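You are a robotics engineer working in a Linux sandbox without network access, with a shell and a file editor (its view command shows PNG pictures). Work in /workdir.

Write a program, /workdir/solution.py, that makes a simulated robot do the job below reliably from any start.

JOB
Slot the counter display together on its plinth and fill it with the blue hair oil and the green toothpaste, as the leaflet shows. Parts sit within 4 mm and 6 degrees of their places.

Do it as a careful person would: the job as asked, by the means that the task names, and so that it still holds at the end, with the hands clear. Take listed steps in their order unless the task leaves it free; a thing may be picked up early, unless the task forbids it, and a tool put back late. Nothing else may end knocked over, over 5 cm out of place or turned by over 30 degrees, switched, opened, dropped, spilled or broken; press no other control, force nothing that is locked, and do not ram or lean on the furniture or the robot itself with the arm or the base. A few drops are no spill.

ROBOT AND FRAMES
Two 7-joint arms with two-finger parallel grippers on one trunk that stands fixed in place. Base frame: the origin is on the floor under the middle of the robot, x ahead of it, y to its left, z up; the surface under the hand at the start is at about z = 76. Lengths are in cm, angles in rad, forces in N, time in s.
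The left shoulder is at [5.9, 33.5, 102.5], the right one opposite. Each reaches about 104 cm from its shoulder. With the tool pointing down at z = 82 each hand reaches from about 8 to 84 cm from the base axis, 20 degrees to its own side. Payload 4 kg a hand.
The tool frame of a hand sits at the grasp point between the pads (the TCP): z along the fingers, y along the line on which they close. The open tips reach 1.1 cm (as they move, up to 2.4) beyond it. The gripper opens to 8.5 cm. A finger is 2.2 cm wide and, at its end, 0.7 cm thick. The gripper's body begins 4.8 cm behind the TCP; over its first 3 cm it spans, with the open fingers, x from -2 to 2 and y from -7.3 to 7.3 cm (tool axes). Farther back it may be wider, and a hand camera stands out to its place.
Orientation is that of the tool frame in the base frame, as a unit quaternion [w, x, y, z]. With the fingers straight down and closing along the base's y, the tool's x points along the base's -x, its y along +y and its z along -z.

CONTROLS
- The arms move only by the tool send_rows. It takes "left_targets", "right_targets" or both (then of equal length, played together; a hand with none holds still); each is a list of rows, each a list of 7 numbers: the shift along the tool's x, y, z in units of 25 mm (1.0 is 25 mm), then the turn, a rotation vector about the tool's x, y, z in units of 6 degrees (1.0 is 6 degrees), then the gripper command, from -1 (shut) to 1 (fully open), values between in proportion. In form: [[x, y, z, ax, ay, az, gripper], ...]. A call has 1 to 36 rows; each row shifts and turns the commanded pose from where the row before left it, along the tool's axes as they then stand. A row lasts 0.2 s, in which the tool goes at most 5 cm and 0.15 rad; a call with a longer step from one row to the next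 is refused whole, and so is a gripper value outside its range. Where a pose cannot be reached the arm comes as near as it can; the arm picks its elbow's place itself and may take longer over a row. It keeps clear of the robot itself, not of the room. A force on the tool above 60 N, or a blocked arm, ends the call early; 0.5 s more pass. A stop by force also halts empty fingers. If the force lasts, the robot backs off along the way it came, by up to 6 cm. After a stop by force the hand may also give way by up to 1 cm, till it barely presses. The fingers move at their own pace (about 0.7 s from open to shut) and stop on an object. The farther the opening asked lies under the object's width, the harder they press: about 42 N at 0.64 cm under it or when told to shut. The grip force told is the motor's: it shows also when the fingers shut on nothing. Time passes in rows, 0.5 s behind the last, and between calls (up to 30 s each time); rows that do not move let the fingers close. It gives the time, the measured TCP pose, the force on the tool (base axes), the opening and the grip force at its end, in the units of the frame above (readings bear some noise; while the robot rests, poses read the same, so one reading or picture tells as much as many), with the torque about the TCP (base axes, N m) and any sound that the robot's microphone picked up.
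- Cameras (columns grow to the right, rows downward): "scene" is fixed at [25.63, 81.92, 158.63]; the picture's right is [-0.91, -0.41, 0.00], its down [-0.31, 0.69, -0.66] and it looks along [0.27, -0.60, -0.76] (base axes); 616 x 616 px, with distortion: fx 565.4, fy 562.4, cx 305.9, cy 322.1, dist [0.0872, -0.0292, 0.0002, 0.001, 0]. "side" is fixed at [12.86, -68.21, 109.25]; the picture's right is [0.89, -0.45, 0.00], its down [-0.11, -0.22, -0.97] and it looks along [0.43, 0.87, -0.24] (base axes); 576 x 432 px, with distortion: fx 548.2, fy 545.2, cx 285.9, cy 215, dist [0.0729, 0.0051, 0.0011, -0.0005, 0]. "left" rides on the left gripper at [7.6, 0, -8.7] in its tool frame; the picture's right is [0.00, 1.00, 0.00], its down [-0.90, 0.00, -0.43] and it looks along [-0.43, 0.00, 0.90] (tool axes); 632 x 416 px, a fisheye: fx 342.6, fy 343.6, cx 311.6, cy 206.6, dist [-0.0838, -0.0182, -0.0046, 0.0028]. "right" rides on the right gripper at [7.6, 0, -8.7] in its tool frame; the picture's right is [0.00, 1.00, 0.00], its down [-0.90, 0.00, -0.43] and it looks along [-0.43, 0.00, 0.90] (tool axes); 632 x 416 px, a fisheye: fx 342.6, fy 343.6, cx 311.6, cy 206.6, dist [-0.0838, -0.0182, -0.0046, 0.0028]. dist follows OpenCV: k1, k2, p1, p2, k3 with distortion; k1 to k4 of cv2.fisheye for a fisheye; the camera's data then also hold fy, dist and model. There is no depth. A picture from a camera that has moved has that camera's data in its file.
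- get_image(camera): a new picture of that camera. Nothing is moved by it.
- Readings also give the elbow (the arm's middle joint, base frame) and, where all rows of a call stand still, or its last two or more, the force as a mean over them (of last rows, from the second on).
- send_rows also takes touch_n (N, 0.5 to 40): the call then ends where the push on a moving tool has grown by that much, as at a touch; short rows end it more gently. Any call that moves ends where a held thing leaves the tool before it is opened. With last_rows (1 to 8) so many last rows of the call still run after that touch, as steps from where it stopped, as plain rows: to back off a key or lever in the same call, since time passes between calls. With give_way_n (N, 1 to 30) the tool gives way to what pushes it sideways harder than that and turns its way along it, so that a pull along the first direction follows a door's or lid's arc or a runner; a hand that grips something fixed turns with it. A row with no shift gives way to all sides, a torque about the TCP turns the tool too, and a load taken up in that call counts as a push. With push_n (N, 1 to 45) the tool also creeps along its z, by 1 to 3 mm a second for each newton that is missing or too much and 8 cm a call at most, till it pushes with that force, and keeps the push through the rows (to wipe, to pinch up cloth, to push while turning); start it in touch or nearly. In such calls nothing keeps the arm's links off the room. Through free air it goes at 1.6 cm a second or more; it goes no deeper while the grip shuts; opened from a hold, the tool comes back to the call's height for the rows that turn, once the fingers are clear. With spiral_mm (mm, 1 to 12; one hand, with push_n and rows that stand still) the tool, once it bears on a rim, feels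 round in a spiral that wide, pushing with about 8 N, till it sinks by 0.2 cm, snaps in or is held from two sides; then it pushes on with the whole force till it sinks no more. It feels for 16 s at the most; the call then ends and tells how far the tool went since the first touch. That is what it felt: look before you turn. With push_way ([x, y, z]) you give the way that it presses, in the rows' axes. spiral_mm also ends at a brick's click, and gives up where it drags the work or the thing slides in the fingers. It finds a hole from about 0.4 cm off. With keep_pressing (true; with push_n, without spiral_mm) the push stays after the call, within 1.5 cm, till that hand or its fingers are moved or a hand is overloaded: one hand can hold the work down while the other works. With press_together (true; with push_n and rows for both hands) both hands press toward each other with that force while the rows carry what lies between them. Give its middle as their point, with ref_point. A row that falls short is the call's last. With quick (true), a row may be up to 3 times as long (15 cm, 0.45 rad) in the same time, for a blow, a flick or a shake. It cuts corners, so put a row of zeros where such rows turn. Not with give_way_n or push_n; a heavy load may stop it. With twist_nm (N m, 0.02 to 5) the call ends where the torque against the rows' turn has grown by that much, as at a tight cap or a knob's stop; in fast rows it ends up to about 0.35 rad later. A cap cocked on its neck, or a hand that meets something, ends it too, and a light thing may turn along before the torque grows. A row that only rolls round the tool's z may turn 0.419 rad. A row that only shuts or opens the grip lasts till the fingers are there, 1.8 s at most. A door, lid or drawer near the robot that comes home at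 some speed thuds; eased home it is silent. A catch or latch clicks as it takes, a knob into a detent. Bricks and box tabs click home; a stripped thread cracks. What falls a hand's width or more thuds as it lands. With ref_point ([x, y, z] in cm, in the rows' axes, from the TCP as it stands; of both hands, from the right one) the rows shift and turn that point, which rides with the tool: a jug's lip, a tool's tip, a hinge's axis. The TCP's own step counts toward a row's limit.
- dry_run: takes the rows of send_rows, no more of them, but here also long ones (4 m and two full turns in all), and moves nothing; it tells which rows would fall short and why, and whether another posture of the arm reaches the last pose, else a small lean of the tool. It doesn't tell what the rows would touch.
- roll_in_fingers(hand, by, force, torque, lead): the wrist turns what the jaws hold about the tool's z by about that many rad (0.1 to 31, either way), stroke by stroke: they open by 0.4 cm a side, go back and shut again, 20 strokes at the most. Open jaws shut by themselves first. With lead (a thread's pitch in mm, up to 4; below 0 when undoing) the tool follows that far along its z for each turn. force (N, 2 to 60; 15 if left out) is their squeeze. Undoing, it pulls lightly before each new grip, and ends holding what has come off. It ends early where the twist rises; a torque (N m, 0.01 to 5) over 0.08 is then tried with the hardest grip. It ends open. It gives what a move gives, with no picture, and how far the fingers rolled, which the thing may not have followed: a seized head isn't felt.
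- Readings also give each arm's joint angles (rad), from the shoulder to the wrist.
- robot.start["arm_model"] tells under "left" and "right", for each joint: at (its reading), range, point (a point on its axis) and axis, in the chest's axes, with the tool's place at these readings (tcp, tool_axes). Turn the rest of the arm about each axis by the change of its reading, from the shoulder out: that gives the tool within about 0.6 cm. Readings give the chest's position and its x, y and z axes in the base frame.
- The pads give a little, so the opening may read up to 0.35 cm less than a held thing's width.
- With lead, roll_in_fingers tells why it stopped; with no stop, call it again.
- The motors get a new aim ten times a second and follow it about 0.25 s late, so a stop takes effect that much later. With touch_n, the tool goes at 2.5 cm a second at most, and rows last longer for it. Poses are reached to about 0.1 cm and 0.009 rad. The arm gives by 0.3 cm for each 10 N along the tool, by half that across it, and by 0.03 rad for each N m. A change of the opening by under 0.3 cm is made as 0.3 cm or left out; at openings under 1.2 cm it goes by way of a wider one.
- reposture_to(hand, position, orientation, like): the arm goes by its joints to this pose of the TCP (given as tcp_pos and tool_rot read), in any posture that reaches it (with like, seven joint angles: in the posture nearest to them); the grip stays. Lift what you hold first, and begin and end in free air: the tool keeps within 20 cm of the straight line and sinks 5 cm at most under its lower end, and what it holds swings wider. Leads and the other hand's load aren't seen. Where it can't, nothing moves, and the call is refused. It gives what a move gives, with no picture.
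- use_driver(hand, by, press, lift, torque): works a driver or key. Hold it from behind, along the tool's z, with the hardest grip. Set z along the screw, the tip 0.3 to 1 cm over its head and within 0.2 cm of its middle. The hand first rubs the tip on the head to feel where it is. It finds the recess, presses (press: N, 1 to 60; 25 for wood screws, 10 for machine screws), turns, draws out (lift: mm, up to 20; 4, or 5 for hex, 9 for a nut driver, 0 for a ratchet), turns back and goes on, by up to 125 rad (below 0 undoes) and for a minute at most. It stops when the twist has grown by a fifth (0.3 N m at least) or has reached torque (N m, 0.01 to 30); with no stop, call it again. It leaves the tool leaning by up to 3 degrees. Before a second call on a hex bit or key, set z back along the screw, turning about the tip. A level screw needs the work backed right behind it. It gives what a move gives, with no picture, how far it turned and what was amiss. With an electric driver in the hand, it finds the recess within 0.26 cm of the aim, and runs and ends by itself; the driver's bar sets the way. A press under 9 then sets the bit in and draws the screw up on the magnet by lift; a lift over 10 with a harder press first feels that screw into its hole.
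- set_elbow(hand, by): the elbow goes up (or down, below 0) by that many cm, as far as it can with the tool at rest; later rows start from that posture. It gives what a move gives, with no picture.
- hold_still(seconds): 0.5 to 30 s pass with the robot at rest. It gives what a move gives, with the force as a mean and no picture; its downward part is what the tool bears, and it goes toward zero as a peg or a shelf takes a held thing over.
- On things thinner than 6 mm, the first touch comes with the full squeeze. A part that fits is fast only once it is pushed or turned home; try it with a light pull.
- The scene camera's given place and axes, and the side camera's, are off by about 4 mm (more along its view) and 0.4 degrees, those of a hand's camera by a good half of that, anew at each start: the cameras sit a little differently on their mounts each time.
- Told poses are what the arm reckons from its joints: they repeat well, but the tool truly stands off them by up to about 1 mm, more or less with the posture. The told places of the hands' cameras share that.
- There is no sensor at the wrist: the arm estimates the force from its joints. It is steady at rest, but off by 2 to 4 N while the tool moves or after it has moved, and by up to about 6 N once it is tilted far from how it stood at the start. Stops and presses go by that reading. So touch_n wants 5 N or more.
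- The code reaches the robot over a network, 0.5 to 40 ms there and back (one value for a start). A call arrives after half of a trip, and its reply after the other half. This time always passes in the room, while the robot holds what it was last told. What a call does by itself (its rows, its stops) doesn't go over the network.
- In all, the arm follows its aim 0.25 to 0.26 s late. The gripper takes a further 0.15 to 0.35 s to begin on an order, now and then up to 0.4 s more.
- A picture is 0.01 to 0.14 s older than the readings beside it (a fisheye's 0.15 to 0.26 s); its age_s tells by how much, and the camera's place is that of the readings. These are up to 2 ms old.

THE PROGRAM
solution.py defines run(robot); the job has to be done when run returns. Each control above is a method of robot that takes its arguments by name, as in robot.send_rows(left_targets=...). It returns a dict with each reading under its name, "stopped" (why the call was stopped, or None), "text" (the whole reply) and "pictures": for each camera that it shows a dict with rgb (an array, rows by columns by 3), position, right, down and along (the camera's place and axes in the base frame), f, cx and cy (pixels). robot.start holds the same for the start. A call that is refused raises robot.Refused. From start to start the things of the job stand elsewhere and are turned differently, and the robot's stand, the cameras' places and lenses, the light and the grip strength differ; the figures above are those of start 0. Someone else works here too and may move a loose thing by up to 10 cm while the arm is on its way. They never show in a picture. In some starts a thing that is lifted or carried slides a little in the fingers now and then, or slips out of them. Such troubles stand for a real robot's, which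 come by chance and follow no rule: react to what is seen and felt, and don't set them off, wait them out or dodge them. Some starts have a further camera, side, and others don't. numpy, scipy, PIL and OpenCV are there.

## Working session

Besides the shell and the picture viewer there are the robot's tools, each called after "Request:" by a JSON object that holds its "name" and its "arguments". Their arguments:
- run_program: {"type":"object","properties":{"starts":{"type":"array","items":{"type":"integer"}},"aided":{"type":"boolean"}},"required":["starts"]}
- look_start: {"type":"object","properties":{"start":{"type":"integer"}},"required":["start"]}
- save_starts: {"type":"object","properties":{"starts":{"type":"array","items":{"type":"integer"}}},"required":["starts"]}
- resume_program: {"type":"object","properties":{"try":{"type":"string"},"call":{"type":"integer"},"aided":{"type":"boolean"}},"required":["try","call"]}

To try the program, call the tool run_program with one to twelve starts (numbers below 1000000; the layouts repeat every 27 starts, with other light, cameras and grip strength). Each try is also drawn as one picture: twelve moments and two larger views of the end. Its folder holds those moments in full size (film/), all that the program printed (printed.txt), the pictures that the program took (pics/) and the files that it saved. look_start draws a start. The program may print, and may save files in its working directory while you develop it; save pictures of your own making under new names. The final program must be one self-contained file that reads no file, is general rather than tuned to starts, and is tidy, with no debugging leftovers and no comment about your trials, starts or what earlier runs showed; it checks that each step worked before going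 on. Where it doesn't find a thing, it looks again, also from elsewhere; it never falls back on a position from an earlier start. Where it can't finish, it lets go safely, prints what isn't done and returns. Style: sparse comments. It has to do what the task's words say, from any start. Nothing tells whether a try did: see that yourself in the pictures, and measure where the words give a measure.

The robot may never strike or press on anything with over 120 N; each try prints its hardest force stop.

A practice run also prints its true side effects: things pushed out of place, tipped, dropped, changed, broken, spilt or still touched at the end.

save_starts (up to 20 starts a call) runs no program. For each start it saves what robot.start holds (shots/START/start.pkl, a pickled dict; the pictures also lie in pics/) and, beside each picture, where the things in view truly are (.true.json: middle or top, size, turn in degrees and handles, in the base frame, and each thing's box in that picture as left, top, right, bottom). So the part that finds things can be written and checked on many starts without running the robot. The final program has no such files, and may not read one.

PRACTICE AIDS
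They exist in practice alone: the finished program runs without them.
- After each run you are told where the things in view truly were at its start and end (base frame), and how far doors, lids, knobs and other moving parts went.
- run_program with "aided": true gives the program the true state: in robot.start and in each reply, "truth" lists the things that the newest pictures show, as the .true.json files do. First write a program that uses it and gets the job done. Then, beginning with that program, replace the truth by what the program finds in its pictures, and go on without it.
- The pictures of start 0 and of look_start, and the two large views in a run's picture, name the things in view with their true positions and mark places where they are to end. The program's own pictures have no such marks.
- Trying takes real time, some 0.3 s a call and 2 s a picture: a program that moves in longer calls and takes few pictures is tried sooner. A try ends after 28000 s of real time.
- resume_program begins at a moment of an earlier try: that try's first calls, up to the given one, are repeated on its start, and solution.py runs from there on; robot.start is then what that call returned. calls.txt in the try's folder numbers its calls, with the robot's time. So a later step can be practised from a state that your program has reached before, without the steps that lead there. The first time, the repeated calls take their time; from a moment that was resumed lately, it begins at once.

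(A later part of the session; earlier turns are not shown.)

```bash
cd /workdir && cat src/f_table.py src/g_plan.py
```

```text
# ---------------------------------------------------------------- what is where

SUNK = PLINTH_TOP - GROOVE_FLOOR
# how far a part goes down from its first touch to its seat
DEPTH = {PANEL: SUNK, YELLOW: 1.3, RED: 1.3, HEADER: 16.5 - FORK[1] + NOTCH,
         CARTON: YELLOW_TAB[1] + 0.5 - SUNK, BOTTLE: RED_TAB[1] + 0.5 - SUNK}
HALF_TURN = pose(rotation=rot(np.pi * Z))


def flips(shape):
    return [np.eye(4)] + [HALF_TURN] * (shape is not PANEL)


def turned(shape, T, vector):
    return T @ pose(shape.middle, rot(vector)) @ pose(-shape.middle)


class Kit:
    """Things that stand together, with their stand."""

    def __init__(self, name, members, *stand):
        self.name, self.stand, self.members = name, Thing(name, Bulk(*stand)), dict(members)

    def put(self, T):
        self.stand.T = T
        for thing, place in self.members.items():
            thing.T = None if T is None else T @ place

    @property
    def things(self):
        return [self.stand, *self.members]


class Table:
    def __init__(self):
        self.rng = np.random.default_rng(0)
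        self.plinth, self.header = Thing("plinth", PLINTH), Thing("header card", HEADER)
        self.yellow, self.red = Thing("yellow shelf", YELLOW), Thing("red shelf", RED)
        self.panels = [Thing("side panel", PANEL) for _ in range(2)]
        self.cartons = [Thing("toothpaste carton", CARTON) for _ in range(5)]
        self.bottles = [Thing("hair oil bottle", BOTTLE) for _ in range(5)]
        self.steps = [self.panels, [self.yellow], [self.red], self.cartons, self.bottles, [self.header]]
        self.parts = [thing for step in self.steps for thing in step]
        self.kits = [
            Kit("plinth", [(self.plinth, pose())]),
            Kit("shelves", [(self.red, pose((0, -3.8, 1.6))), (self.yellow, pose((0, 3.8, 1.6)))],
                box(-9.6, -8.6, -6.3, 6.3, 0, 1.5), box(8.6, 9.6, -6.3, 6.3, 0, 1.5), box(-9, 9, -0.8, 0.8, 0, 0.5)),
            Kit("side panels", [(panel, pose((x, 0, 0.6))) for panel, x in zip(self.panels, (-4, 4))],
                box(-7.5, 7.5, -7.2, 7.2, 0, 2.2)),
            Kit("goods", [(thing, pose((4.8 * (i - 2), y, 0.6))) for row, y in ((self.bottles, -3), (self.cartons, 3))
                          for i, thing in enumerate(row)], box(-12.2, 12.2, -5.4, 5.4, 0, 3.4)),
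            Kit("header card", [(self.header, pose((0, 0, 0.5)))], box(-6, 6, -2.5, 2.5, 0, 2))]
        self.homes = {thing: (kit, place) for kit in self.kits for thing, place in kit.members.items()}
        self.scene = [self.plinth, *self.parts, *(kit.stand for kit in self.kits)]
        self.clutter = []
        self.placed = {}          # thing: its slot in the display

    @property
    def display(self):
        return [self.plinth, *self.placed]

    def next_step(self):
        return next(filter(None, ([thing for thing in step if thing not in self.placed] for step in self.steps)), [])

    def obstacles(self, *without, also=()):
        boxes = [b for thing in self.scene + self.clutter if thing not in without for b in thing.boxes()]
        return Boxes([*boxes, *also, box(10, 120, -90, 110, TABLE - 20, TABLE)])

    def bearers(self, shape):
        return {PANEL: [], CARTON: [self.yellow], BOTTLE: [self.red]}.get(shape, self.panels)

    def seat(self, shape, slot):
        """Where a part belongs, going by the parts that carry it as they were last seen."""
        if shape is PANEL:
            return self.plinth.T @ pose((slot * SPAN, 0, GROOVE_FLOOR))
        if shape in (CARTON, BOTTLE):
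            shelf, = self.bearers(shape)
            along = shelf.T[:3, 0] * np.sign(shelf.T[:3, 0] @ self.plinth.T[:3, 0])
            x, y, z = apply(shelf.T, 0.5 * Z) + slot * PITCH * along
            return pose((x, y, z - DEPTH[shape]), rot(heading(along) * Z))
        y, z = {YELLOW: YELLOW_TAB, RED: RED_TAB, HEADER: (FORK[0], FORK[1] - NOTCH)}[shape]
        a, b = (apply(panel.T, (0, y, z + DEPTH[shape])) for panel in sorted(self.panels, key=self.placed.get))
        return pose((a + b) / 2 - DEPTH[shape] * Z, rot(heading(b - a) * Z))

    def free_slots(self, shape):
        """The side panels are set from the right, the goods from the left."""
        taken = [slot for thing, slot in self.placed.items() if thing.shape is shape]
        slots = set({PANEL: (-1, 1), CARTON: range(-2, 3), BOTTLE: range(-2, 3)}.get(shape, [0])) - set(taken)
        if any(bearer not in self.placed for bearer in self.bearers(shape)):
            return []
        return sorted(slots, key=lambda slot: np.linalg.norm(self.seat(shape, slot)[:3, 3] - shoulder("right")), reverse=shape is not PANEL)

    def sits(self, thing, slot, slack=1.0):
        shape = thing.shape
        limits = np.array({PANEL: (0.35, 2 * DEG), CARTON: (0.45, 5 * DEG), BOTTLE: (0.45, 5 * DEG)}.get(shape, (0.4, 3 * DEG)))
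        middle = pose(shape.middle)
        return any((apart(self.seat(shape, slot) @ flip @ middle, thing.T @ middle) < slack * limits).all() for flip in flips(shape))

    def enter(self, thing):
        """Notes whether a part is in the display, in its stand or loose."""
        kit, place = self.homes[thing]
        self.placed.pop(thing, None)
        kit.members.pop(thing, None)
        if thing.T is not None:
            self.placed.update((thing, slot) for slot in self.free_slots(thing.shape) if self.sits(thing, slot))
            if np.linalg.norm(thing.middle - apply(kit.stand.T @ place, thing.shape.middle)) < 0.4:
                kit.members[thing] = inv(kit.stand.T) @ thing.T

    def fit(self, things, views, spread, frame=None, cameras=()):
        body = Body(things, spread, frame)
        body.grope(views, self.scene, self.rng)
        settle([body], views, self.scene, cameras)
        return body

    def confirm(self, things, views, spread, frame=None, cameras=()):
        """Corrects the things' poses by the views; false if these show that they are not there."""
        body = self.fit(things, views, spread, frame, cameras)
        note("confirm", things[0].name, len(things), offset(body.expected, body.T), body.support, body.shown)
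        if body.support < 0.5:
            body.put(body.expected)
        return body.support >= 0.5 or body.shown < 12

    def find_kit(self, kit, views, near=None):
        before, best = kit.stand.T, None
        kit.put(None)
        for score, T in Scan(views, [self.plinth, *self.parts]).search([(t.shape, place) for t, place in kit.members.items()], 4, near, 15):
            if best and (score < 0.8 * best[2] or best[0] > 0.7):
                break
            fits = []
            for view in views:
                kit.put(T)
                fits.append(self.fit(kit.things, [view], [0.6, 0.6, 0.2, 0.005, 0.005, 0.05]))
            fits = sorted((body for body in fits if body.shown > 30), key=lambda body: -body.support)
            if len(fits) > 1 and (not best or fits[1].support + score > best[0] + best[2]):
                mean = np.mean([offset(T, body.T) for body in fits[:2]], 0)
                best = fits[1].support, T @ nudge(mean * [1, 1, 0, 0, 0, 1]), score
        note("kit", kit.name, best and (best[0], best[2]))
        found = bool(best) and best[0] > 0.55
        kit.put(best[1] if found else before)
        return found

    def find_display(self, views):
        before = self.plinth.T
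        kit = Kit("display", [(thing, inv(before) @ thing.T) for thing in self.display])
        kit.put(before)
        found = self.find_kit(kit, views, before[:3, 3])
        if not self.placed and self.plinth.T[:3, 1] @ before[:3, 1] < 0:
            self.plinth.T = self.plinth.T @ HALF_TURN
        return found and self.confirm(self.display, views, [0.3, 0.3, 0.06, 0.002, 0.002, 0.02])

    def find_clutter(self, views):
        """The spray bottle, the tape dispenser, and the leaflet that leans back behind the work."""
        self.clutter, scan = [], Scan(views, [self.plinth, *self.parts])
        for colour, levels, height, margin in (("teal", (3, 6, 8, 21, 23), 28, 2.5), ("red", (2, 4, 6), 11.5, 1.5)):
            points = scan.blob(colour, levels)
            if points is not None:
                centre, size, angle = cv2.minAreaRect(points.astype(np.float32))
                a, b = np.clip(np.array(size) / 2, 2.5, 8) + margin
                self.clutter.append(Thing(colour, Bulk(box(-a, a, -b, b, 0, height)), pose((*centre, TABLE), rot(angle * DEG * Z))))
                note("clutter", colour, centre, size, angle)
        back = max(apply(thing.T, thing.shape.hull)[:, 0].max() for thing in [self.plinth, *self.panels])
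        self.clutter.append(Thing("leaflet", Bulk(box(0, 20, -8, 60, -10, 32)),
                                  pose((back + 3, self.plinth.T[1, 3], TABLE), rot(22 * DEG * Y))))

    def calibrate(self, views, mounts):
        """Finds how the cameras sit on their mounts, from the same things seen from many sides."""
        bodies = [Body(kit.things, [1, 1, 0.08, 0.001, 0.001, 0.1]) for kit in self.kits]
        matches = []
        for kit, body in zip(self.kits[:2], bodies):
            for view in views:
                alone = self.fit(kit.things, [view], [0.6, 0.6, 0.3, 0.005, 0.005, 0.02])
                if alone.shown > 60 and alone.support > 0.6:
                    for thing, line in alone.outlines([view], self.scene, 4):
                        line.match(1.0)
                        matches.append((body, thing, line))
                alone.put(alone.expected)
        cameras = [*mounts, *(view.sag for view in views if view.name in HANDS)]
        for scale in (10, 4, 2):
            adjust(matches, bodies + cameras, scale)
        for kit, body in zip(self.kits[2:], bodies[2:]):
            body.put(self.fit(kit.things, views, [0.5, 0.5, 0.05, 0.001, 0.001, 0.03]).T)
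        settle(bodies, views, self.scene, cameras)
        note("calibrated", len(matches), [b.support for b in bodies])

    def find_loose(self, thing, scan, spot):
        """Fits a part that may lie any way round at a spot; gives how well the pictures bear that out."""
        shape, fits = thing.shape, []
        spread = [0.5, 0.5, 0.5, *np.minimum(1.0 / np.hypot(*(np.roll(shape.hi - shape.lo, k) for k in (1, 2))), 0.2)]
        turns = {CARTON: np.outer(range(0, 180, 30), DEG * Z), BOTTLE: np.outer(range(0, 180, 45), DEG * Z),
                 HEADER: [0 * X, np.pi * X]}.get(shape, [0 * X])
        found = scan.tumble(shape, spot, self.rng)
        for score, T in found[:3]:
            for turn in turns if score > 0.8 * found[0][0] else []:
                thing.T = turned(shape, T, turn)
                body = self.fit([thing], scan.views, spread, thing.T @ pose(shape.middle))
                fits.append(((body.support + body.backing.mean()) / 2 * ramp(body.shown, 20, 60), thing.T))
        support, thing.T = max(fits, key=lambda fit: fit[0], default=(0, None))
        if support and shape in (YELLOW, RED, CARTON) and thing.T[2, 2] < 0:
            thing.T = turned(shape, thing.T, np.pi * X)
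        note("loose", spot, [s for s, _ in found[:3]], [s for s, _ in fits], thing=thing, views=scan.views)
        return support


# ---------------------------------------------------------------- grasps

# Two faces that the pads can take, depth back from their tips; at the given tilts the part can be set in its place.
Pinch = namedtuple("Pinch", "contact axis width depth play tilts cost", defaults=((), 0))
Move = namedtuple("Move", "cost hand grasp T slot flip", defaults=(None, None))


def pinches(shape):
    if shape is CARTON:
        return [Pinch((0, 0, z), axis, width, 1.5, 1.4, tilts, cost)
                for z, tilts in ((9.6, range(0, 60, 8)), (8.4, (40, 48, 56)), (5.5, ()), (3.4, ()), (1.4, ()))
                for axis, width, cost in ((Y, 1.9, 0), (X, 2.1, 0.7))]
    if shape is BOTTLE:
        return ([Pinch((0, 0, 9.6), axis, 1.5, 1.05, 1.6, range(0, 60, 8)) for axis in (X, Y)]
                + [Pinch((0, 0, z), axis, width, 1.2, 1.4) for z in (1.7, 3.4, 5.2) for axis, width in ((X, 2.68), (Y, 1.88))])
    if shape is PANEL:
        return ([Pinch((0, 0.8, 5.3), X, 0.6, 1.7, 2.0, (24, 32)), Pinch((0, 5.1, 13.5), X, 0.6, 1.8, 2.0, (0, 8, 16), 5)]
                + [Pinch((0, y, z), X, 0.6, 1.2, 2.0) for y, z in ((-4, 2.5), (0, 1.8), (4.2, 2), (4.4, 6), (5.1, 10))]
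                + [Pinch((0, 5.1, z), Y, 1.8, 1.2, 1.6) for z in (8.4, 10.5, 12.6)]
                + [Pinch((0, y, height / 2), Z, height, 1.2, 1.6) for y, height in ((-0.7, 6.7), (-3.4, 6.0))])
    if shape is HEADER:
        return ([Pinch((x, 0, 5.8), Y, 0.4, 1.8, 2.2, range(0, 30, 8), abs(x) / 3) for x in (0, -3, 3, -5, 5)]
                + [Pinch((x, 0, z), Y, 0.4, 1.2, 2.2) for x, z in ((-10.7, 4), (10.7, 4), (-5, 1.7), (5, 1.7))]
                + [Pinch((x, 0, 3.75), Z, 7.5, 1.0, 1.0) for x in (0, -3, 3, -6, 6, -8.8, 8.8)])
    out = [Pinch((x, 0, 0.25), Y, 4.4, 1.0, 1.4, range(0, 30, 8) if shape is YELLOW and abs(x) < 4 else (), abs(x) / 2)
           for x in PITCH * np.arange(-2.5, 3, 0.5)]
    out += [Pinch((x, y, 0.25), Z, 0.5, 1.0, 2.0) for x in PITCH * np.arange(-2.5, 3) for y in (-1.2, 1.2)]
    return out + [Pinch((x, y, 0.25), Y, 1.1, 1.0, 1.2, (0, 8, 16) if abs(x) < 4 else (), abs(x) / 2)
                  for x in PITCH * np.arange(-2, 3) for y in (-1.66, 1.66) if shape is RED]


class Grasp:
    """T is the tool in the part's frame."""

    def __init__(self, shape, pinch, side, tilt):
        y, z = side * pinch.axis, X if pinch.axis[2] else -Z
        axes = np.c_[np.cross(y, z), y, z] @ rot(-tilt * DEG * Y)
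        self.shape, self.contact, self.width, self.depth = shape, np.array(pinch.contact), pinch.width, pinch.depth
        if shape in (YELLOW, RED, BOTTLE) and abs(tilt) <= 60:
            self.depth = min(self.depth, (self.depth - 1.1 * abs(np.sin(tilt * DEG))) / np.cos(tilt * DEG))
        self.T = pose(self.contact - axes[:, 2] * (tip(self.width) - self.depth), axes)
        self.open, self.loose = self.width + pinch.play, self.width + 0.6
        self.shut = max(self.width - (0.25 if shape is CARTON else 0.7), 0)
        self.seats = tilt in pinch.tilts and (shape is not PANEL or side < 0)
        self.cost = pinch.cost + (tilt / 25) ** 2 * (3 if shape in (YELLOW, RED) else 1)

    def at(self, T):
        grasp = copy.copy(self)
        grasp.T = T
        return grasp

    @cached_property
    def possible(self):
        surface = apply(inv(self.T), np.vstack([self.shape.points[::2], self.shape.hull]))
        return self.depth > 0 and all(Boxes(finger_boxes(width) + BODY_BOXES).gap(surface, 1) > 0.03 for width in (self.loose, self.open))

    def leaves_room(self, other):
        if not -0.65 < self.T[:3, 2] @ other.T[:3, 2] < 0.45 or np.linalg.norm(self.contact - other.contact) < 3 or not other.possible:
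            return False
        hand = Boxes(moved(inv(other.T) @ self.T, finger_boxes(self.width) + finger_boxes(self.open) + BODY_BOXES))
        return hand.gap(BODY_POINTS, 3) > 2.5 and all(hand.gap(hand_points(other.open) - back * Z, 1) > 0.9 for back in (0, 3))


GRASPS = {shape: [Grasp(shape, pinch, side, tilt) for pinch in pinches(shape) for side in (1, -1)
                  for tilt in {*pinch.tilts, *range(-165, 181, 15)}] for shape in DEPTH}


def other_hand(hand):
    return HANDS[hand == "left"]


def upward(T):
    """The steepest way up between the pads."""
    return unit(Z - T[2, 1] * T[:3, 1])


def reaching(cost, grasp, T, lift, *where):
    for hand in HANDS:
        far = [stretch(hand, shifted(T, up * Z)) for up in (0, lift)]
        if max(far) < 72.6 and min(far) > 30:
            strain = 2 * ramp(max(far), 67, 72.5) ** 2 + ramp(abs(wind(hand, T) - 165 * DEG), 150 * DEG, 180 * DEG)
            yield Move(cost + strain, hand, grasp, T, *where)


def picks(table, thing, grasps):
    """Ways to take a part where it lies, easiest first. The fingertips stop short of what it lies on."""
    obstacles, out = table.obstacles(thing), []
    for grasp in grasps:
        T, less = thing.T @ grasp.T, 0
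        if T[2, 2] > -0.55 or not grasp.possible:
            continue
        tips = np.array([(x, y * (grasp.width / 2 + 0.3), tip(grasp.width)) for x in (-1.1, 1.1) for y in (-1, 1)])
        for _ in range(2):
            less += max(0.03 - obstacles.gap(apply(T, tips - less * Z), 1), 0) / -T[2, 2]
        if less > grasp.depth:
            continue
        T, points = T @ pose(-less * Z), hand_points(grasp.open)
        gaps = [obstacles.gap(apply(T, points) + up * upward(T), 1) for up in (0, 0.8, 2.5, 4)]
        body_gap = obstacles.gap(apply(T, BODY_POINTS), 3)
        if min(gaps) > 0.03 and body_gap > 0.8:
            cost = ramp(min(gaps[1:]), 0.8, 0) + 0.7 * ramp(body_gap, 2.5, 0.8) + 0.3 * less + (1 + T[2, 2])
            out += reaching(cost + np.linalg.norm((apply(thing.T, grasp.contact) - thing.middle)[:2]) / 15, grasp.at(inv(thing.T) @ T), T, 11)
    return sorted(out, key=lambda move: move.cost)


def puts(table, thing, slot, grasps, slack=0.0):
    """Ways to set a part into a slot, easiest first."""
    obstacles, out = table.obstacles(thing), []
    for grasp, flip in itertools.product([grasp for grasp in grasps if grasp.seats and grasp.possible], flips(thing.shape)):
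        T = table.seat(thing.shape, slot) @ flip @ grasp.T
        gap, body_gap = (obstacles.gap(apply(T, points), 3) + slack for points in (hand_points(grasp.loose), BODY_POINTS))
        if gap > 0.02 and body_gap > 0.8:
            out += reaching(grasp.cost + 1.5 * ramp(gap, 0.8, 0) + 0.7 * ramp(body_gap, 2.5, 0.8), grasp, T, DEPTH[thing.shape] + 4, slot, flip)
    return sorted(out, key=lambda move: move.cost)


def takers(hand, grasp, goals):
    """Grasps for the other hand beside this one: first those that can set the part, then those that can pass it back."""
    ready = dict.fromkeys(goal.grasp for goal in goals if goal.hand != hand)
    yield from ((0, taker) for taker in ready if grasp.leaves_room(taker))
    wanted = list(dict.fromkeys(goal.grasp for goal in goals))[:6]
    for taker in sorted(GRASPS[grasp.shape], key=lambda g: abs(g.T[:3, 2] @ grasp.T[:3, 2]) + np.linalg.norm(g.contact - g.shape.middle) / 10):
        if any(taker.leaves_room(goal) for goal in wanted) and grasp.leaves_room(taker):
            yield 1, taker


def meetings(hand, giver, taker):
    """Poses of a part in the air at which both hands have it, each leaning in from its own side."""
    left, right = (grasp.T[:3, 2] for grasp in ((giver, taker) if hand == "left" else (taker, giver)))
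    down, across = unit(left + right), unit(right - left)
    frame = pose((giver.contact + taker.contact) / 2, np.c_[np.cross(across, down), across, down])
    for z, tilt, yaw, x in itertools.product((94, 100, 107, 114), (15, 40, -10), (0, -25, 25), (42, 50)):
        yield pose((x, 0, z), aimed(yaw * DEG, tilt * DEG)) @ inv(frame)


def way_out(table, thing):
    """The shift that frees a part from what it stands in or lies under, so that it can go straight up."""
    hull = apply(thing.T, thing.shape.hull)
    ways = sorted((way for way in (*thing.T[:3, :3].T, *-thing.T[:3, :3].T) if way[2] > -0.1), key=lambda way: -way[2])
    obstacles = table.obstacles(thing)
    least = min(obstacles.gap(hull), 0) - 0.2
    if least < -0.7:
        return 3 * ways[0]
    for length, way in itertools.product((0, 2, 4, 6, 9, 12), ways):
        steps = [s * way for s in np.arange(0, length, 0.5)] + [length * way + s * Z for s in np.arange(0, 9, 0.25)]
        if all(obstacles.gap(hull + step, 1) > least for step in steps):
            return (length + 0.5) * way + 0.2 * Z if length else 0 * Z
    return 0 * Z
```

```bash
cd /workdir && cat src/h_job.py
```

```text
# ---------------------------------------------------------------- getting about and looking

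Hold = namedtuple("Hold", "hand thing grasp")
PARKED = {"left": pose((36, 48, 110), aimed(0.8)), "right": pose((36, -36, 110), aimed(-0.5))}


def view_pose(target, yaw, tilt, distance):
    R = aimed(yaw * DEG, tilt * DEG)
    return pose(target - R @ (LENS + distance * np.array([-0.28, 0, 0.96])), R)


class Worker:
    def __init__(self, robot):
        self.robot, self.arms, self.table, self.hold = robot, Arms(robot), Table(), None
        self.fixed = [name for name in robot.start["pictures"] if name not in HANDS]
        self.mounts = {name: Unknown(np.eye(4), np.repeat([0.25, 0.005], 3)) for name in HANDS}
        self.mounts.update({name: Unknown(np.eye(4), [0.5, 0.5, 1, 0.009, 0.009, 0.009]) for name in self.fixed})

    def carry(self):
        if self.hold:
            hand, thing, grasp = self.hold
            thing.T = self.arms.tool(hand) @ inv(grasp.T)
            if not self.arms.holds(hand):
                self.hold = None
                self.arms.jaw[hand] = grasp.open
                self.arms.line(hand, shifted(self.arms.aim[hand], 6 * Z), 1.0)
                raise Trouble(f"the {thing.name} slipped out of the fingers", thing)

    def route(self, hand, goal):
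        """A way to the goal that keeps the hand and its load clear of everything, and that the arm can follow."""
        arms, without = self.arms, []
        start = arms.aim[hand]
        points = np.vstack([hand_points(width) for width in {round(arms.width(hand), 1), round(max(arms.width(hand), arms.jaw[hand]), 1)}])
        if self.hold and self.hold.hand == hand:
            points, without = np.vstack([points, apply(inv(self.hold.grasp.T), self.hold.thing.shape.hull)]), [self.hold.thing]
        obstacles = self.table.obstacles(*without, also=arm_boxes(arms.now, other_hand(hand)))
        ends = [(T[:3, 3], obstacles.gap(apply(T, points))) for T in (start, goal)]
        if ends[1][1] < 0 or stretch(hand, goal) > 73.1:
            return None

        def clear(T):
            wanted = min(2.5, *(gap - 0.3 + 0.15 * max(np.linalg.norm(T[:2, 3] - p[:2]) - 0.5, 0) for p, gap in ends))
            return stretch(hand, T) < 73.3 and obstacles.gap(apply(T, points), 2.6) >= wanted

        def raised(T, z):
            T = shifted(T, max(z - T[2, 3], 0) * Z)
            inward = unit((shoulder(hand) - apply(T, -WRIST * Z)) * [1, 1, 0])
            return shifted(T, 1.2 * max(stretch(hand, T) - 72.3, 0) * inward)

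        turn = turn_between(hand, start, arms.wound(hand), goal)
        top = max(start[2, 3], goal[2, 3])
        for turn in (turn, turn - np.copysign(2 * np.pi, turn)):
            refused = 0
            for z in (0, *(top + np.array([0, 3, 6, 9, 13, 17, 22, 28]))):
                a, b = (raised(start, z), raised(goal, z)) if z else (start, goal)
                if refused < 2 and all(map(clear, glide(a, b, turn, 1.5) + glide(start, a, step=1.5) + glide(b, goal, step=1.5))):
                    poses = glide(start, a, step=2) + glide(a, b, turn) + glide(b, goal, step=2)
                    if arms.reaches(hand, poses):
                        return poses
                    refused += 1
        return None

    def travel(self, hand, goal):
        poses = self.route(hand, goal)
        stopped = self.arms.follow(hand, poses) if poses else "no clear way"
        note("travel", hand, goal[:3, 3], stopped) if stopped else None
        self.carry()
        return not stopped

    def park(self, hand):
        if apart(self.arms.tool(hand), PARKED[hand])[0] > 2:
            self.travel(hand, PARKED[hand])

    def views(self, *cameras):
        self.arms.rest()
        self.carry()
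        return [View(name, self.robot.get_image(camera=name)["pictures"][name], self.mounts[name], self.arms.now) for name in cameras]

    def open_wide(self, hand, goal):
        """Goes there with the fingers out of the camera's way, if there is room for that."""
        for self.arms.jaw[hand] in (8.5, self.arms.jaw[hand], 2.5):
            if self.travel(hand, goal):
                return True
        self.arms.jaw[hand] = self.arms.width(hand)
        return False

    def view_from(self, hand, T):
        return self.views(hand) if self.open_wide(hand, T) else []

    def viewpoints(self, hands, target, tilts, distances):
        obstacles = self.table.obstacles()
        for hand, yaw, tilt, distance in itertools.product(hands, range(-180, 180, 15), tilts, distances):
            T = view_pose(target, yaw, tilt, distance)
            if 36 < stretch(hand, T) < 71 and T[0, 3] > 24 and obstacles.gap(apply(T, hand_points(8.5)), 3.1) > 3:
                yield hand, T, apply(T, LENS)

    def look_at(self, target, views):
        """One more view of the target, from where little hides it and it has not been seen yet."""
        sights = [unit(target - view.T[:3, 3]) for view in views if view.close_to(target)]
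        obstacles, marks, options = self.table.obstacles(), target + lattice([box(-4, 4, -4, 4, 0, 2)], 2), []
        for hand, T, eye in self.viewpoints(HANDS, target, (-12, 5, 20), (31,)):
            fresh = min([0.7] + [np.linalg.norm(unit(target - eye) - sight) for sight in sights])
            effort = abs(wind(hand, T) - self.arms.wound(hand)) + apart(self.arms.aim[hand], T)[0] / 25
            options.append((0.03 * effort - fresh * (1.2 - obstacles.hide(eye, marks).mean()), hand, T))
        for _, hand, T in sorted(options, key=lambda option: option[0])[:30:2]:
            self.park(other_hand(hand))
            if self.open_wide(hand, T):
                return self.views(hand)
        return []

    def watch(self):
        """Sets the free hand's camera to see the held part from its side; gives the cameras to use."""
        worker, thing, _ = self.hold
        arm, others = Boxes(arm_boxes(self.arms.now, worker)), self.table.obstacles(thing)
        marks, options = apply(thing.T, thing.shape.hull), []
        for hand, T, eye in self.viewpoints([other_hand(worker)], thing.middle - 2 * Z, (20, 35), (28, 36, 46)):
            shown = 1 - (arm.hide(eye, marks) | others.hide(eye, marks)).mean()
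            across = abs(unit(thing.middle - eye) @ self.arms.tool(worker)[:3, 1])
            if arm.gap(apply(T, hand_points(8.5)), 8) > 7:
                options.append((shown * min(across, 0.65) * 50 / (np.linalg.norm(thing.middle - eye) + 20), hand, T))
        for worth, hand, T in sorted(options, key=lambda option: -option[0])[:8]:
            if self.travel(hand, T):
                note("watch", worth)
                return [hand] + self.fixed * int(worth < 0.25)
        return self.fixed

    def survey(self):
        table, start = self.table, self.robot.start
        views, missing = [View(name, picture, self.mounts[name], start) for name, picture in start["pictures"].items()], table.kits
        for x, y, yaw, tilt in ((33, 0, 0, 0.2), (50, 8, 0.5, 0), (42, -8, 1.2, 0)):
            views += self.view_from("right", pose((x + 8, -16 - y, 110), aimed(-yaw, tilt)))
            views += self.view_from("left", pose((x, 38 + y, 110), aimed(yaw + 0.1, tilt)))
            missing = [kit for kit in missing if not table.find_kit(kit, views)]
            if not missing:
                break
        else:
            raise Trouble("could not find the " + " or the ".join(kit.name for kit in missing))
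        table.find_clutter(views)
        if table.plinth.T[:3, 1] @ [1, 0.5, 0] < 0:
            table.kits[0].put(table.plinth.T @ HALF_TURN)
        for hand, kit, side in (("right", table.kits[1], -1), ("left", table.kits[0], 1)):
            for yaw, tilt, distance in ((0, 15, 27), (90, -5, 33), (180, -20, 25), (270, 0, 30)):
                views += self.view_from(hand, view_pose(kit.stand.T[:3, 3] + 2 * Z, side * yaw, tilt, distance))
            self.park(hand)
        table.calibrate(views, self.mounts.values())
        table.find_clutter(views)

    def locate(self, thing, views):
        """Looks for a part from side after side, first close to where it was."""
        table, before, near = self.table, thing.T, thing.middle
        target = np.r_[near[:2], TABLE + 3]
        elsewhere = sorted((np.array([x, y, TABLE + 6]) for x in (42, 62) for y in (-25, 0, 25, 50)), key=lambda p: np.linalg.norm(p - near))
        thing.T, looks = None, 0
        table.enter(thing)
        while elsewhere and looks < 5:
            views += self.look_at(target, views)
            if sum(view.close_to(target) for view in views) < 2:
                views += self.look_at(target, views)
            scan = Scan(views, table.scene + table.clutter)
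            target = scan.spot(thing.shape.colour, near)
            note("spot", target)
            if target is None:
                target = elsewhere.pop(0)
                continue
            looks += 1
            if looks > 1 and table.find_loose(thing, scan, target) > 0.73 - 0.045 * looks:
                table.enter(thing)
                return
            thing.T = None
        thing.T = before
        raise Trouble(f"could not find the {thing.name}", thing)

    def review(self, views):
        """Checks the display and each part in it."""
        table = self.table
        for _ in range(3 - sum(view.close_to(table.plinth.middle + 4 * Z) for view in views)):
            views += self.look_at(table.plinth.middle + 4 * Z, views)
        if not (table.confirm(table.display, views, [0.25, 0.25, 0.06, 0.002, 0.002, 0.012]) or table.find_display(views)):
            raise Trouble("could not find the display", table.plinth)
        for thing in list(table.placed)[::-1]:
            loaded = any(thing in table.bearers(other.shape) for other in table.placed)
            if not (loaded or table.confirm([thing], views, [0.1, 0.1, 0.05, 0.01, 0.01, 0.01]) and table.sits(thing, table.placed[thing])):
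                self.locate(thing, views)


# ---------------------------------------------------------------- the job

FIRM = np.array([0.06, 0.07, 0.04, 0.012, 0.015, 0.012])      # a part's spread in the tool frame
SLID = np.array([0.4, 0.07, 0.4, 0.012, 0.08, 0.012])


class Job(Worker):
    def plans(self, thing):
        """Ways to take a part, each with a way to set it; then those after which the other hand has to take over."""
        table, grasps = self.table, GRASPS[thing.shape]
        slots, direct = table.free_slots(thing.shape), picks(table, thing, [grasp for grasp in grasps if grasp.seats])
        for slot in slots:
            goals = puts(table, thing, slot, dict.fromkeys(pick.grasp for pick in direct))
            yield [(pick.cost + put.cost + 0.15 * abs(wind(pick.hand, pick.T) - wind(pick.hand, put.T)), pick, put)
                   for pick in direct for put in goals if pick[1:3] == put[1:3]]
        goals = puts(table, thing, slots[0], grasps)
        yield [(pick.cost + 2 * relay, pick, None) for pick in picks(table, thing, grasps)[:50]
               for relay, _ in itertools.islice(takers(pick.hand, pick.grasp, goals), 1)]

    def choose(self, things, vary):
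        table = self.table
        side = 1 if things[0].shape is PANEL else -1
        for thing in sorted(things, key=lambda thing: (thing in table.homes[thing][0].members, side * thing.T[1, 3])):
            for plans in self.plans(thing):
                for cost, pick, put in sorted(plans, key=lambda plan: plan[0] + vary * table.rng.random())[:8]:
                    hand, above = pick.hand, shifted(pick.T, 5.5 * upward(pick.T))
                    self.park(other_hand(hand))
                    onward = [pick.T, above]
                    if put:
                        over = shifted(put.T, (DEPTH[thing.shape] + 3) * Z)
                        onward += glide(above, over, turn_between(hand, above, wind(hand, above), over), 8, 0.4) + [put.T]
                    self.arms.jaw[hand] = pick.grasp.open
                    there = self.route(hand, above)
                    note("plan", thing.name, hand, put and put.slot, cost, pick.grasp.contact, pick.grasp.T[:3, 2], wind(hand, pick.T) / DEG, bool(there))
                    if there and self.arms.reaches(hand, there[::-6][::-1] + onward):
                        return thing, pick
        raise Trouble(f"no arm can bring the {things[0].name} to its place", things[0])

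    def take(self, hand, thing, grasp, way):
        """Closes a hand on a part, coming from that way; gives the grasp as it turned out."""
        arms, T = self.arms, thing.T @ grasp.T
        arms.grip(hand, grasp.open)
        stopped = (arms.line(hand, shifted(T, 4 * way)) or arms.line(hand, T, 0.5, touch_n=10)
                   or arms.exactly(hand, T, np.zeros((1, 3)), 0.08))
        note("before grip", stopped, offset(T, arms.tool(hand)), thing=thing)
        if not stopped or apart(arms.tool(hand), T)[0] < 0.35:
            arms.grip(hand, grasp.shut)
            arms.rest()
            note("gripped", arms.width(hand), arms.now[hand + "_grasp_force"], arms.force(hand), thing=thing)
            if arms.holds(hand) and -0.37 < arms.width(hand) - grasp.width < 0.3:
                return grasp.at(grasp.T @ nudge(offset(T, arms.tool(hand)) * [1, 0, 1, 0, 1, 0]))
            arms.grip(hand, grasp.open)
        arms.line(hand, shifted(T, 5.5 * way), 1.0)
        raise Trouble(f"the fingers did not get hold of the {thing.name}", None if self.hold else thing)

    def fetch(self, things, vary):
        table, arms = self.table, self.arms
        thing, (_, hand, grasp, T, *_) = self.choose(things, vary)
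        if not self.open_wide(hand, shifted(T, 5.5 * upward(T))):
            raise Trouble(f"the {hand} hand did not get to the {thing.name}", thing)
        views, kit = self.views(hand), table.homes[thing][0]
        at_home = thing in kit.members
        if not (table.confirm(kit.things if at_home else [thing], views, [0.3, 0.3, 0.05, 0.002, 0.002, 0.015], pose(thing.middle))
                and table.confirm([thing], views, [0.1, 0.1, 0.02, 0.01, 0.01, 0.015], pose(thing.middle))):
            raise Trouble(f"the {thing.name} is not where it was", thing)
        self.hold = Hold(hand, thing, self.take(hand, thing, grasp, upward(T)))
        kit.members.pop(thing, None)
        start, out = arms.aim[hand], 0 * Z if at_home else way_out(table, thing)
        note("way out", out) if not at_home else None
        free = shifted(start, out)
        stopped = arms.follow(hand, glide(start, free, step=0.7) + glide(free, shifted(free, 4 * Z), step=0.7), touch_n=20)
        self.carry()
        if stopped and apart(arms.tool(hand), free)[0] < 3.2:
            arms.line(hand, start, 0.7)
            self.release()
            raise Trouble(f"could not lift the {thing.name}", thing)

    def release(self):
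        (hand, _, grasp), self.hold = self.hold, None
        self.arms.grip(hand, grasp.loose)
        self.arms.line(hand, shifted(self.arms.aim[hand], 5.5 * upward(self.arms.aim[hand])), 0.8)

    def measure_load(self, views, spread):
        """Finds the part in the fingers; with a narrow spread, false if it has slid farther."""
        hand, thing, grasp = self.hold
        tool = self.arms.tool(hand)
        pads = tool @ pose((0, 0, tip(grasp.width) - 1.2))
        load = self.table.fit([thing], views, spread, pads)
        note("load", offset(pads, load.T), load.support, load.shown, load.backing[::2], thing=thing, views=views)
        if spread is FIRM:
            if load.shown > 20 and (load.backing[::2].min() < 0.4 or (np.abs(offset(pads, load.T)) > 3 * FIRM).any()):
                load.put(pads)
                return False
        elif load.backing[::2].min() < 0.62:
            fits = [load]
            for x, z, angle in itertools.product((-0.8, 0.8), (-0.8, 0.8), np.arange(-36, 37, 12) * DEG):
                load.put(pads @ nudge(np.array([x, 0, z, 0, angle, 0])))
                fits.append(self.table.fit([thing], views, spread, load.T))
            load.put(pads)
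            fits[0] = self.table.fit([thing], views, spread, pads)
            load = max(fits, key=lambda fit: fit.backing[::2].mean() * ramp(fit.shown, 0, 60) + 0.05 * (fit is fits[0]))
            load.put(load.T)
            note("load wide", offset(pads, load.T), load.support, load.shown, load.backing[::2], thing=thing, views=views)
            if load.backing[::2].mean() < 0.45:
                raise Trouble(f"lost sight of the {thing.name} in the fingers", thing)
        self.hold = Hold(hand, thing, grasp.at(inv(thing.T) @ tool))
        return True

    def inspect(self, cameras):
        """Measures the display and the held part, as the working hand sees them; gives the further cameras that it took."""
        table = self.table
        views = self.views(self.hold.hand, *cameras)
        sags = [view.sag for view in views[1:]]
        for sag in sags:
            sag.spread = sag.spread * 2
        if not table.confirm(table.display, views, [0.25, 0.25, 0.06, 0.002, 0.002, 0.012], cameras=sags):
            if not table.find_display(views[:1] + self.views(*{*self.fixed, *(cameras or self.watch())})):
                raise Trouble("the display is not where it was", table.plinth)
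        if not self.measure_load(views, SLID if cameras else FIRM):
            return self.inspect(self.watch())
        bearers = [Body([b], [0.06, 0.06, 0.02, 0.002, 0.01 if b.shape is PANEL else 0.002, 0.006]) for b in table.bearers(self.hold.thing.shape)]
        if bearers:
            settle(bearers, views, table.scene)
            note("bearers", [(offset(b.expected, b.T), b.support) for b in bearers])
        return cameras

    def insert(self, slot, flip):
        table, arms = self.table, self.arms
        hand, thing, _ = self.hold
        shape, depth = thing.shape, DEPTH[thing.shape]

        def tool_at(height, aside=0):
            return shifted(table.seat(shape, slot), height * Z + aside) @ flip @ self.hold.grasp.T

        aside = -table.plinth.T[:3, 1] * {YELLOW: 1.8, RED: 1.0}.get(shape, 0)
        obstacles, planned = table.obstacles(thing), tool_at(0)
        hull = apply(table.seat(shape, slot), shape.hull) + aside
        heights = sorted(depth + np.array([3, 4.5, 6.5, 8.5]), key=lambda h: -obstacles.gap(hull + h * Z, 1.95))
        if not any(self.travel(hand, tool_at(height, aside)) for height in heights):
            raise Trouble(f"the {hand} hand did not get to the display")
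        cameras = self.inspect(self.watch() if shape in (PANEL, HEADER) else [])
        for attempt, (x, y) in enumerate([(0, 0), (0, 0), (0, 1), (0, -1), (1, 0), (-1, 0), (1, 1), (-1, -1), (1, -1), (-1, 1)]):
            distance, angle = apart(planned, tool_at(0))
            if distance > 1.2 or angle > 5 * DEG:
                return
            aside = table.plinth.T[:3, :2] @ (x, y) * 0.16
            level = tool_at(depth + 0.7, aside)
            arms.follow(hand, glide(arms.aim[hand], shifted(level, max(arms.aim[hand][2, 3] - level[2, 3] - 1.5, 0) * Z), step=1))
            arms.line(hand, level, 0.5, touch_n=10)
            cameras = self.inspect(cameras or (self.watch() if attempt else []))
            foot = apply(inv(self.hold.grasp.T), [shape.lo, shape.hi * [1, 1, 0]])
            arms.exactly(hand, tool_at(depth + 0.3, aside), foot)
            self.carry()
            note("entry", attempt, offset(table.seat(shape, slot) @ flip, thing.T), arms.force(hand), thing=thing)
            top = arms.aim[hand]
            way = [shifted(top, -d * Z) for d in np.r_[np.arange(0.12, 0.9, 0.12), np.arange(1, depth, 0.3), depth + np.arange(0.1, 0.45, 0.1)]]
            stopped = arms.follow(hand, way, touch_n=7)
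            self.carry()
            note("down", stopped, arms.tool(hand)[2, 3] - tool_at(0)[2, 3], arms.force(hand), thing=thing)
            if arms.tool(hand)[2, 3] < tool_at(0.5)[2, 3]:
                cameras = self.inspect(cameras)
                note("seated?", offset(table.seat(shape, slot) @ flip, thing.T))
                if table.sits(thing, slot, 1.15):
                    return self.leave(slot, cameras)
            arms.line(hand, shifted(top, 0.4 * Z), 0.5)
        raise Trouble(f"the {thing.name} does not go in", thing)

    def leave(self, slot, cameras):
        table = self.table
        hand, thing, _ = self.hold
        self.release()
        thing.T = pose((*thing.T[:2, 3], table.seat(thing.shape, slot)[2, 3]), rot(heading(thing.T[:3, 0]) * Z))
        table.placed[thing] = slot
        if not (table.confirm([thing], self.views(hand, *cameras), [0.07, 0.07, 0.02, 0.003, 0.005, 0.008]) and table.sits(thing, slot)):
            raise Trouble(f"the {thing.name} did not stay in its place", thing)
        note("PLACED", thing.name, slot, thing=thing)

    def hand_over(self, goals):
        table, arms = self.table, self.arms
        giver, thing, grasp = self.hold
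        hand, obstacles = other_hand(giver), table.obstacles(thing)
        for _, taker in itertools.islice(takers(giver, grasp, goals), 8):
            options = []
            for T in meetings(giver, grasp, taker):
                poses = {giver: T @ grasp.T, hand: T @ taker.T @ pose(-6 * Z)}
                points = np.vstack([apply(T, thing.shape.hull), *(apply(P, hand_points(8.5)) for P in poses.values())])
                if all(P[2, 2] < -0.3 and 34 < stretch(h, P) < 71 for h, P in poses.items()) and obstacles.gap(points) > 3:
                    options.append((len(options) / 10 + sum(3 * ramp(abs(wind(h, P) - 165 * DEG), 150 * DEG, 180 * DEG) for h, P in poses.items()), poses))
            for _, poses in sorted(options, key=lambda option: option[0])[:6]:
                self.park(hand)
                turn = turn_between(hand, arms.aim[hand], arms.wound(hand), poses[hand])
                if not arms.reaches(hand, glide(arms.aim[hand], poses[hand], turn) + [poses[hand] @ pose(6 * Z)]):
                    continue
                note("meet", hand, taker.contact, taker.T[:3, 2], taker.seats, poses[giver][:3, 3], poses[giver][:3, 2], poses[hand][:3, 2])
                if self.travel(giver, poses[giver]) and self.open_wide(hand, poses[hand]):
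                    views = self.views(hand, giver, *self.fixed)
                    self.measure_load(views, SLID * [1, 1, 1, 4, 1, 4])
                    table.confirm([thing], views, np.repeat([0.1, 0.01], 3), pose(thing.middle), [view.sag for view in views[1:]])
                    self.hold = Hold(hand, thing, self.take(hand, thing, taker, -(thing.T @ taker.T)[:3, 2]))
                    arms.grip(giver, grasp.open)
                    arms.line(giver, arms.aim[giver] @ pose(-7 * Z), 1.0)
                    return self.park(giver)
        raise Trouble(f"the hands cannot pass the {thing.name} on", thing)

    def deliver(self):
        """Sets the held part into the display, or passes it to the other hand if this grasp cannot."""
        table, arms = self.table, self.arms
        hand, thing, grasp = self.hold
        slots = table.free_slots(thing.shape)
        for slot in slots:
            for put in sorted(puts(table, thing, slot, [grasp], 0.2), key=lambda put: put.cost + 0.15 * abs(wind(hand, put.T) - arms.wound(hand))):
                over = shifted(put.T, (DEPTH[thing.shape] + 3) * Z)
                way = glide(arms.aim[hand], over, turn_between(hand, arms.aim[hand], arms.wound(hand), over))
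                if put.hand == hand and arms.reaches(hand, way + [put.T]):
                    return self.insert(slot, put.flip)
        self.hand_over(puts(table, thing, slots[0], GRASPS[thing.shape]))

    def set_down(self):
        """Puts the held part back into its stand, or else down on the freest spot of the table."""
        table, arms = self.table, self.arms
        hand, thing, grasp = self.hold
        kit, place = table.homes[thing]
        hull, obstacles = apply(thing.T, thing.shape.hull), table.obstacles(thing)
        spots = table.rng.dirichlet([0.5] * len(table.kits), 200) @ [k.stand.T[:3, 3] for k in table.kits]
        shifts = sorted(spots - [*thing.middle[:2], hull[:, 2].min()], key=lambda shift: -obstacles.gap(hull + shift + 2 * Z))
        goals = [kit.stand.T @ place @ flip @ grasp.T for flip in flips(thing.shape) if grasp.seats]
        self.park(other_hand(hand))
        any(self.travel(hand, shifted(goal, 5 * Z)) for goal in goals + [shifted(arms.aim[hand], shift) for shift in shifts[:30:3]])
        height = apply(thing.T, thing.shape.hull)[:, 2].min() - TABLE
        arms.line(hand, shifted(arms.aim[hand], -(height + 0.3) * Z), 0.25, touch_n=6)
        self.carry()
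        self.release()

    def recover(self, thing):
        table = self.table
        doubts = [thing]
        if self.hold:
            doubts.append(self.hold.thing)
            self.set_down()
        for hand in HANDS:
            self.park(hand)
        views = self.views(*self.fixed)
        for thing in set(doubts) - {table.plinth}:
            self.locate(thing, views)
        self.review(views)

    def work(self):
        table, doubt, spent = self.table, None, np.zeros(len(self.table.parts) + 1)
        self.survey()
        while spent.max() < 30:
            spent[len(table.placed)] += 1
            try:
                if doubt:
                    self.recover(doubt)
                    doubt = None
                elif self.hold:
                    self.deliver()
                elif table.next_step():
                    self.fetch(table.next_step(), 0.1 * max(spent[len(table.placed)] - 8, 0))
                else:
                    self.recover(table.plinth)
                    if not table.next_step():
                        return
            except (Trouble, self.robot.Refused) as trouble:
                note("TROUBLE", trouble)
                spent[len(table.placed)] += 2
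                doubt = getattr(trouble, "thing", None) or doubt
        raise Trouble("too many setbacks")

    def finish(self):
        try:
            if self.hold:
                self.set_down()
        except Trouble as trouble:
            print(trouble)
        for hand in HANDS:
            self.park(hand)


def run(robot):
    job = Job(robot)
    try:
        job.work()
    except Trouble as trouble:
        missing = [thing.name for thing in job.table.parts if thing not in job.table.placed]
        print(f"Stopped: {trouble}. Not in place: {', '.join(missing) or 'nothing'}.")
    job.finish()
```

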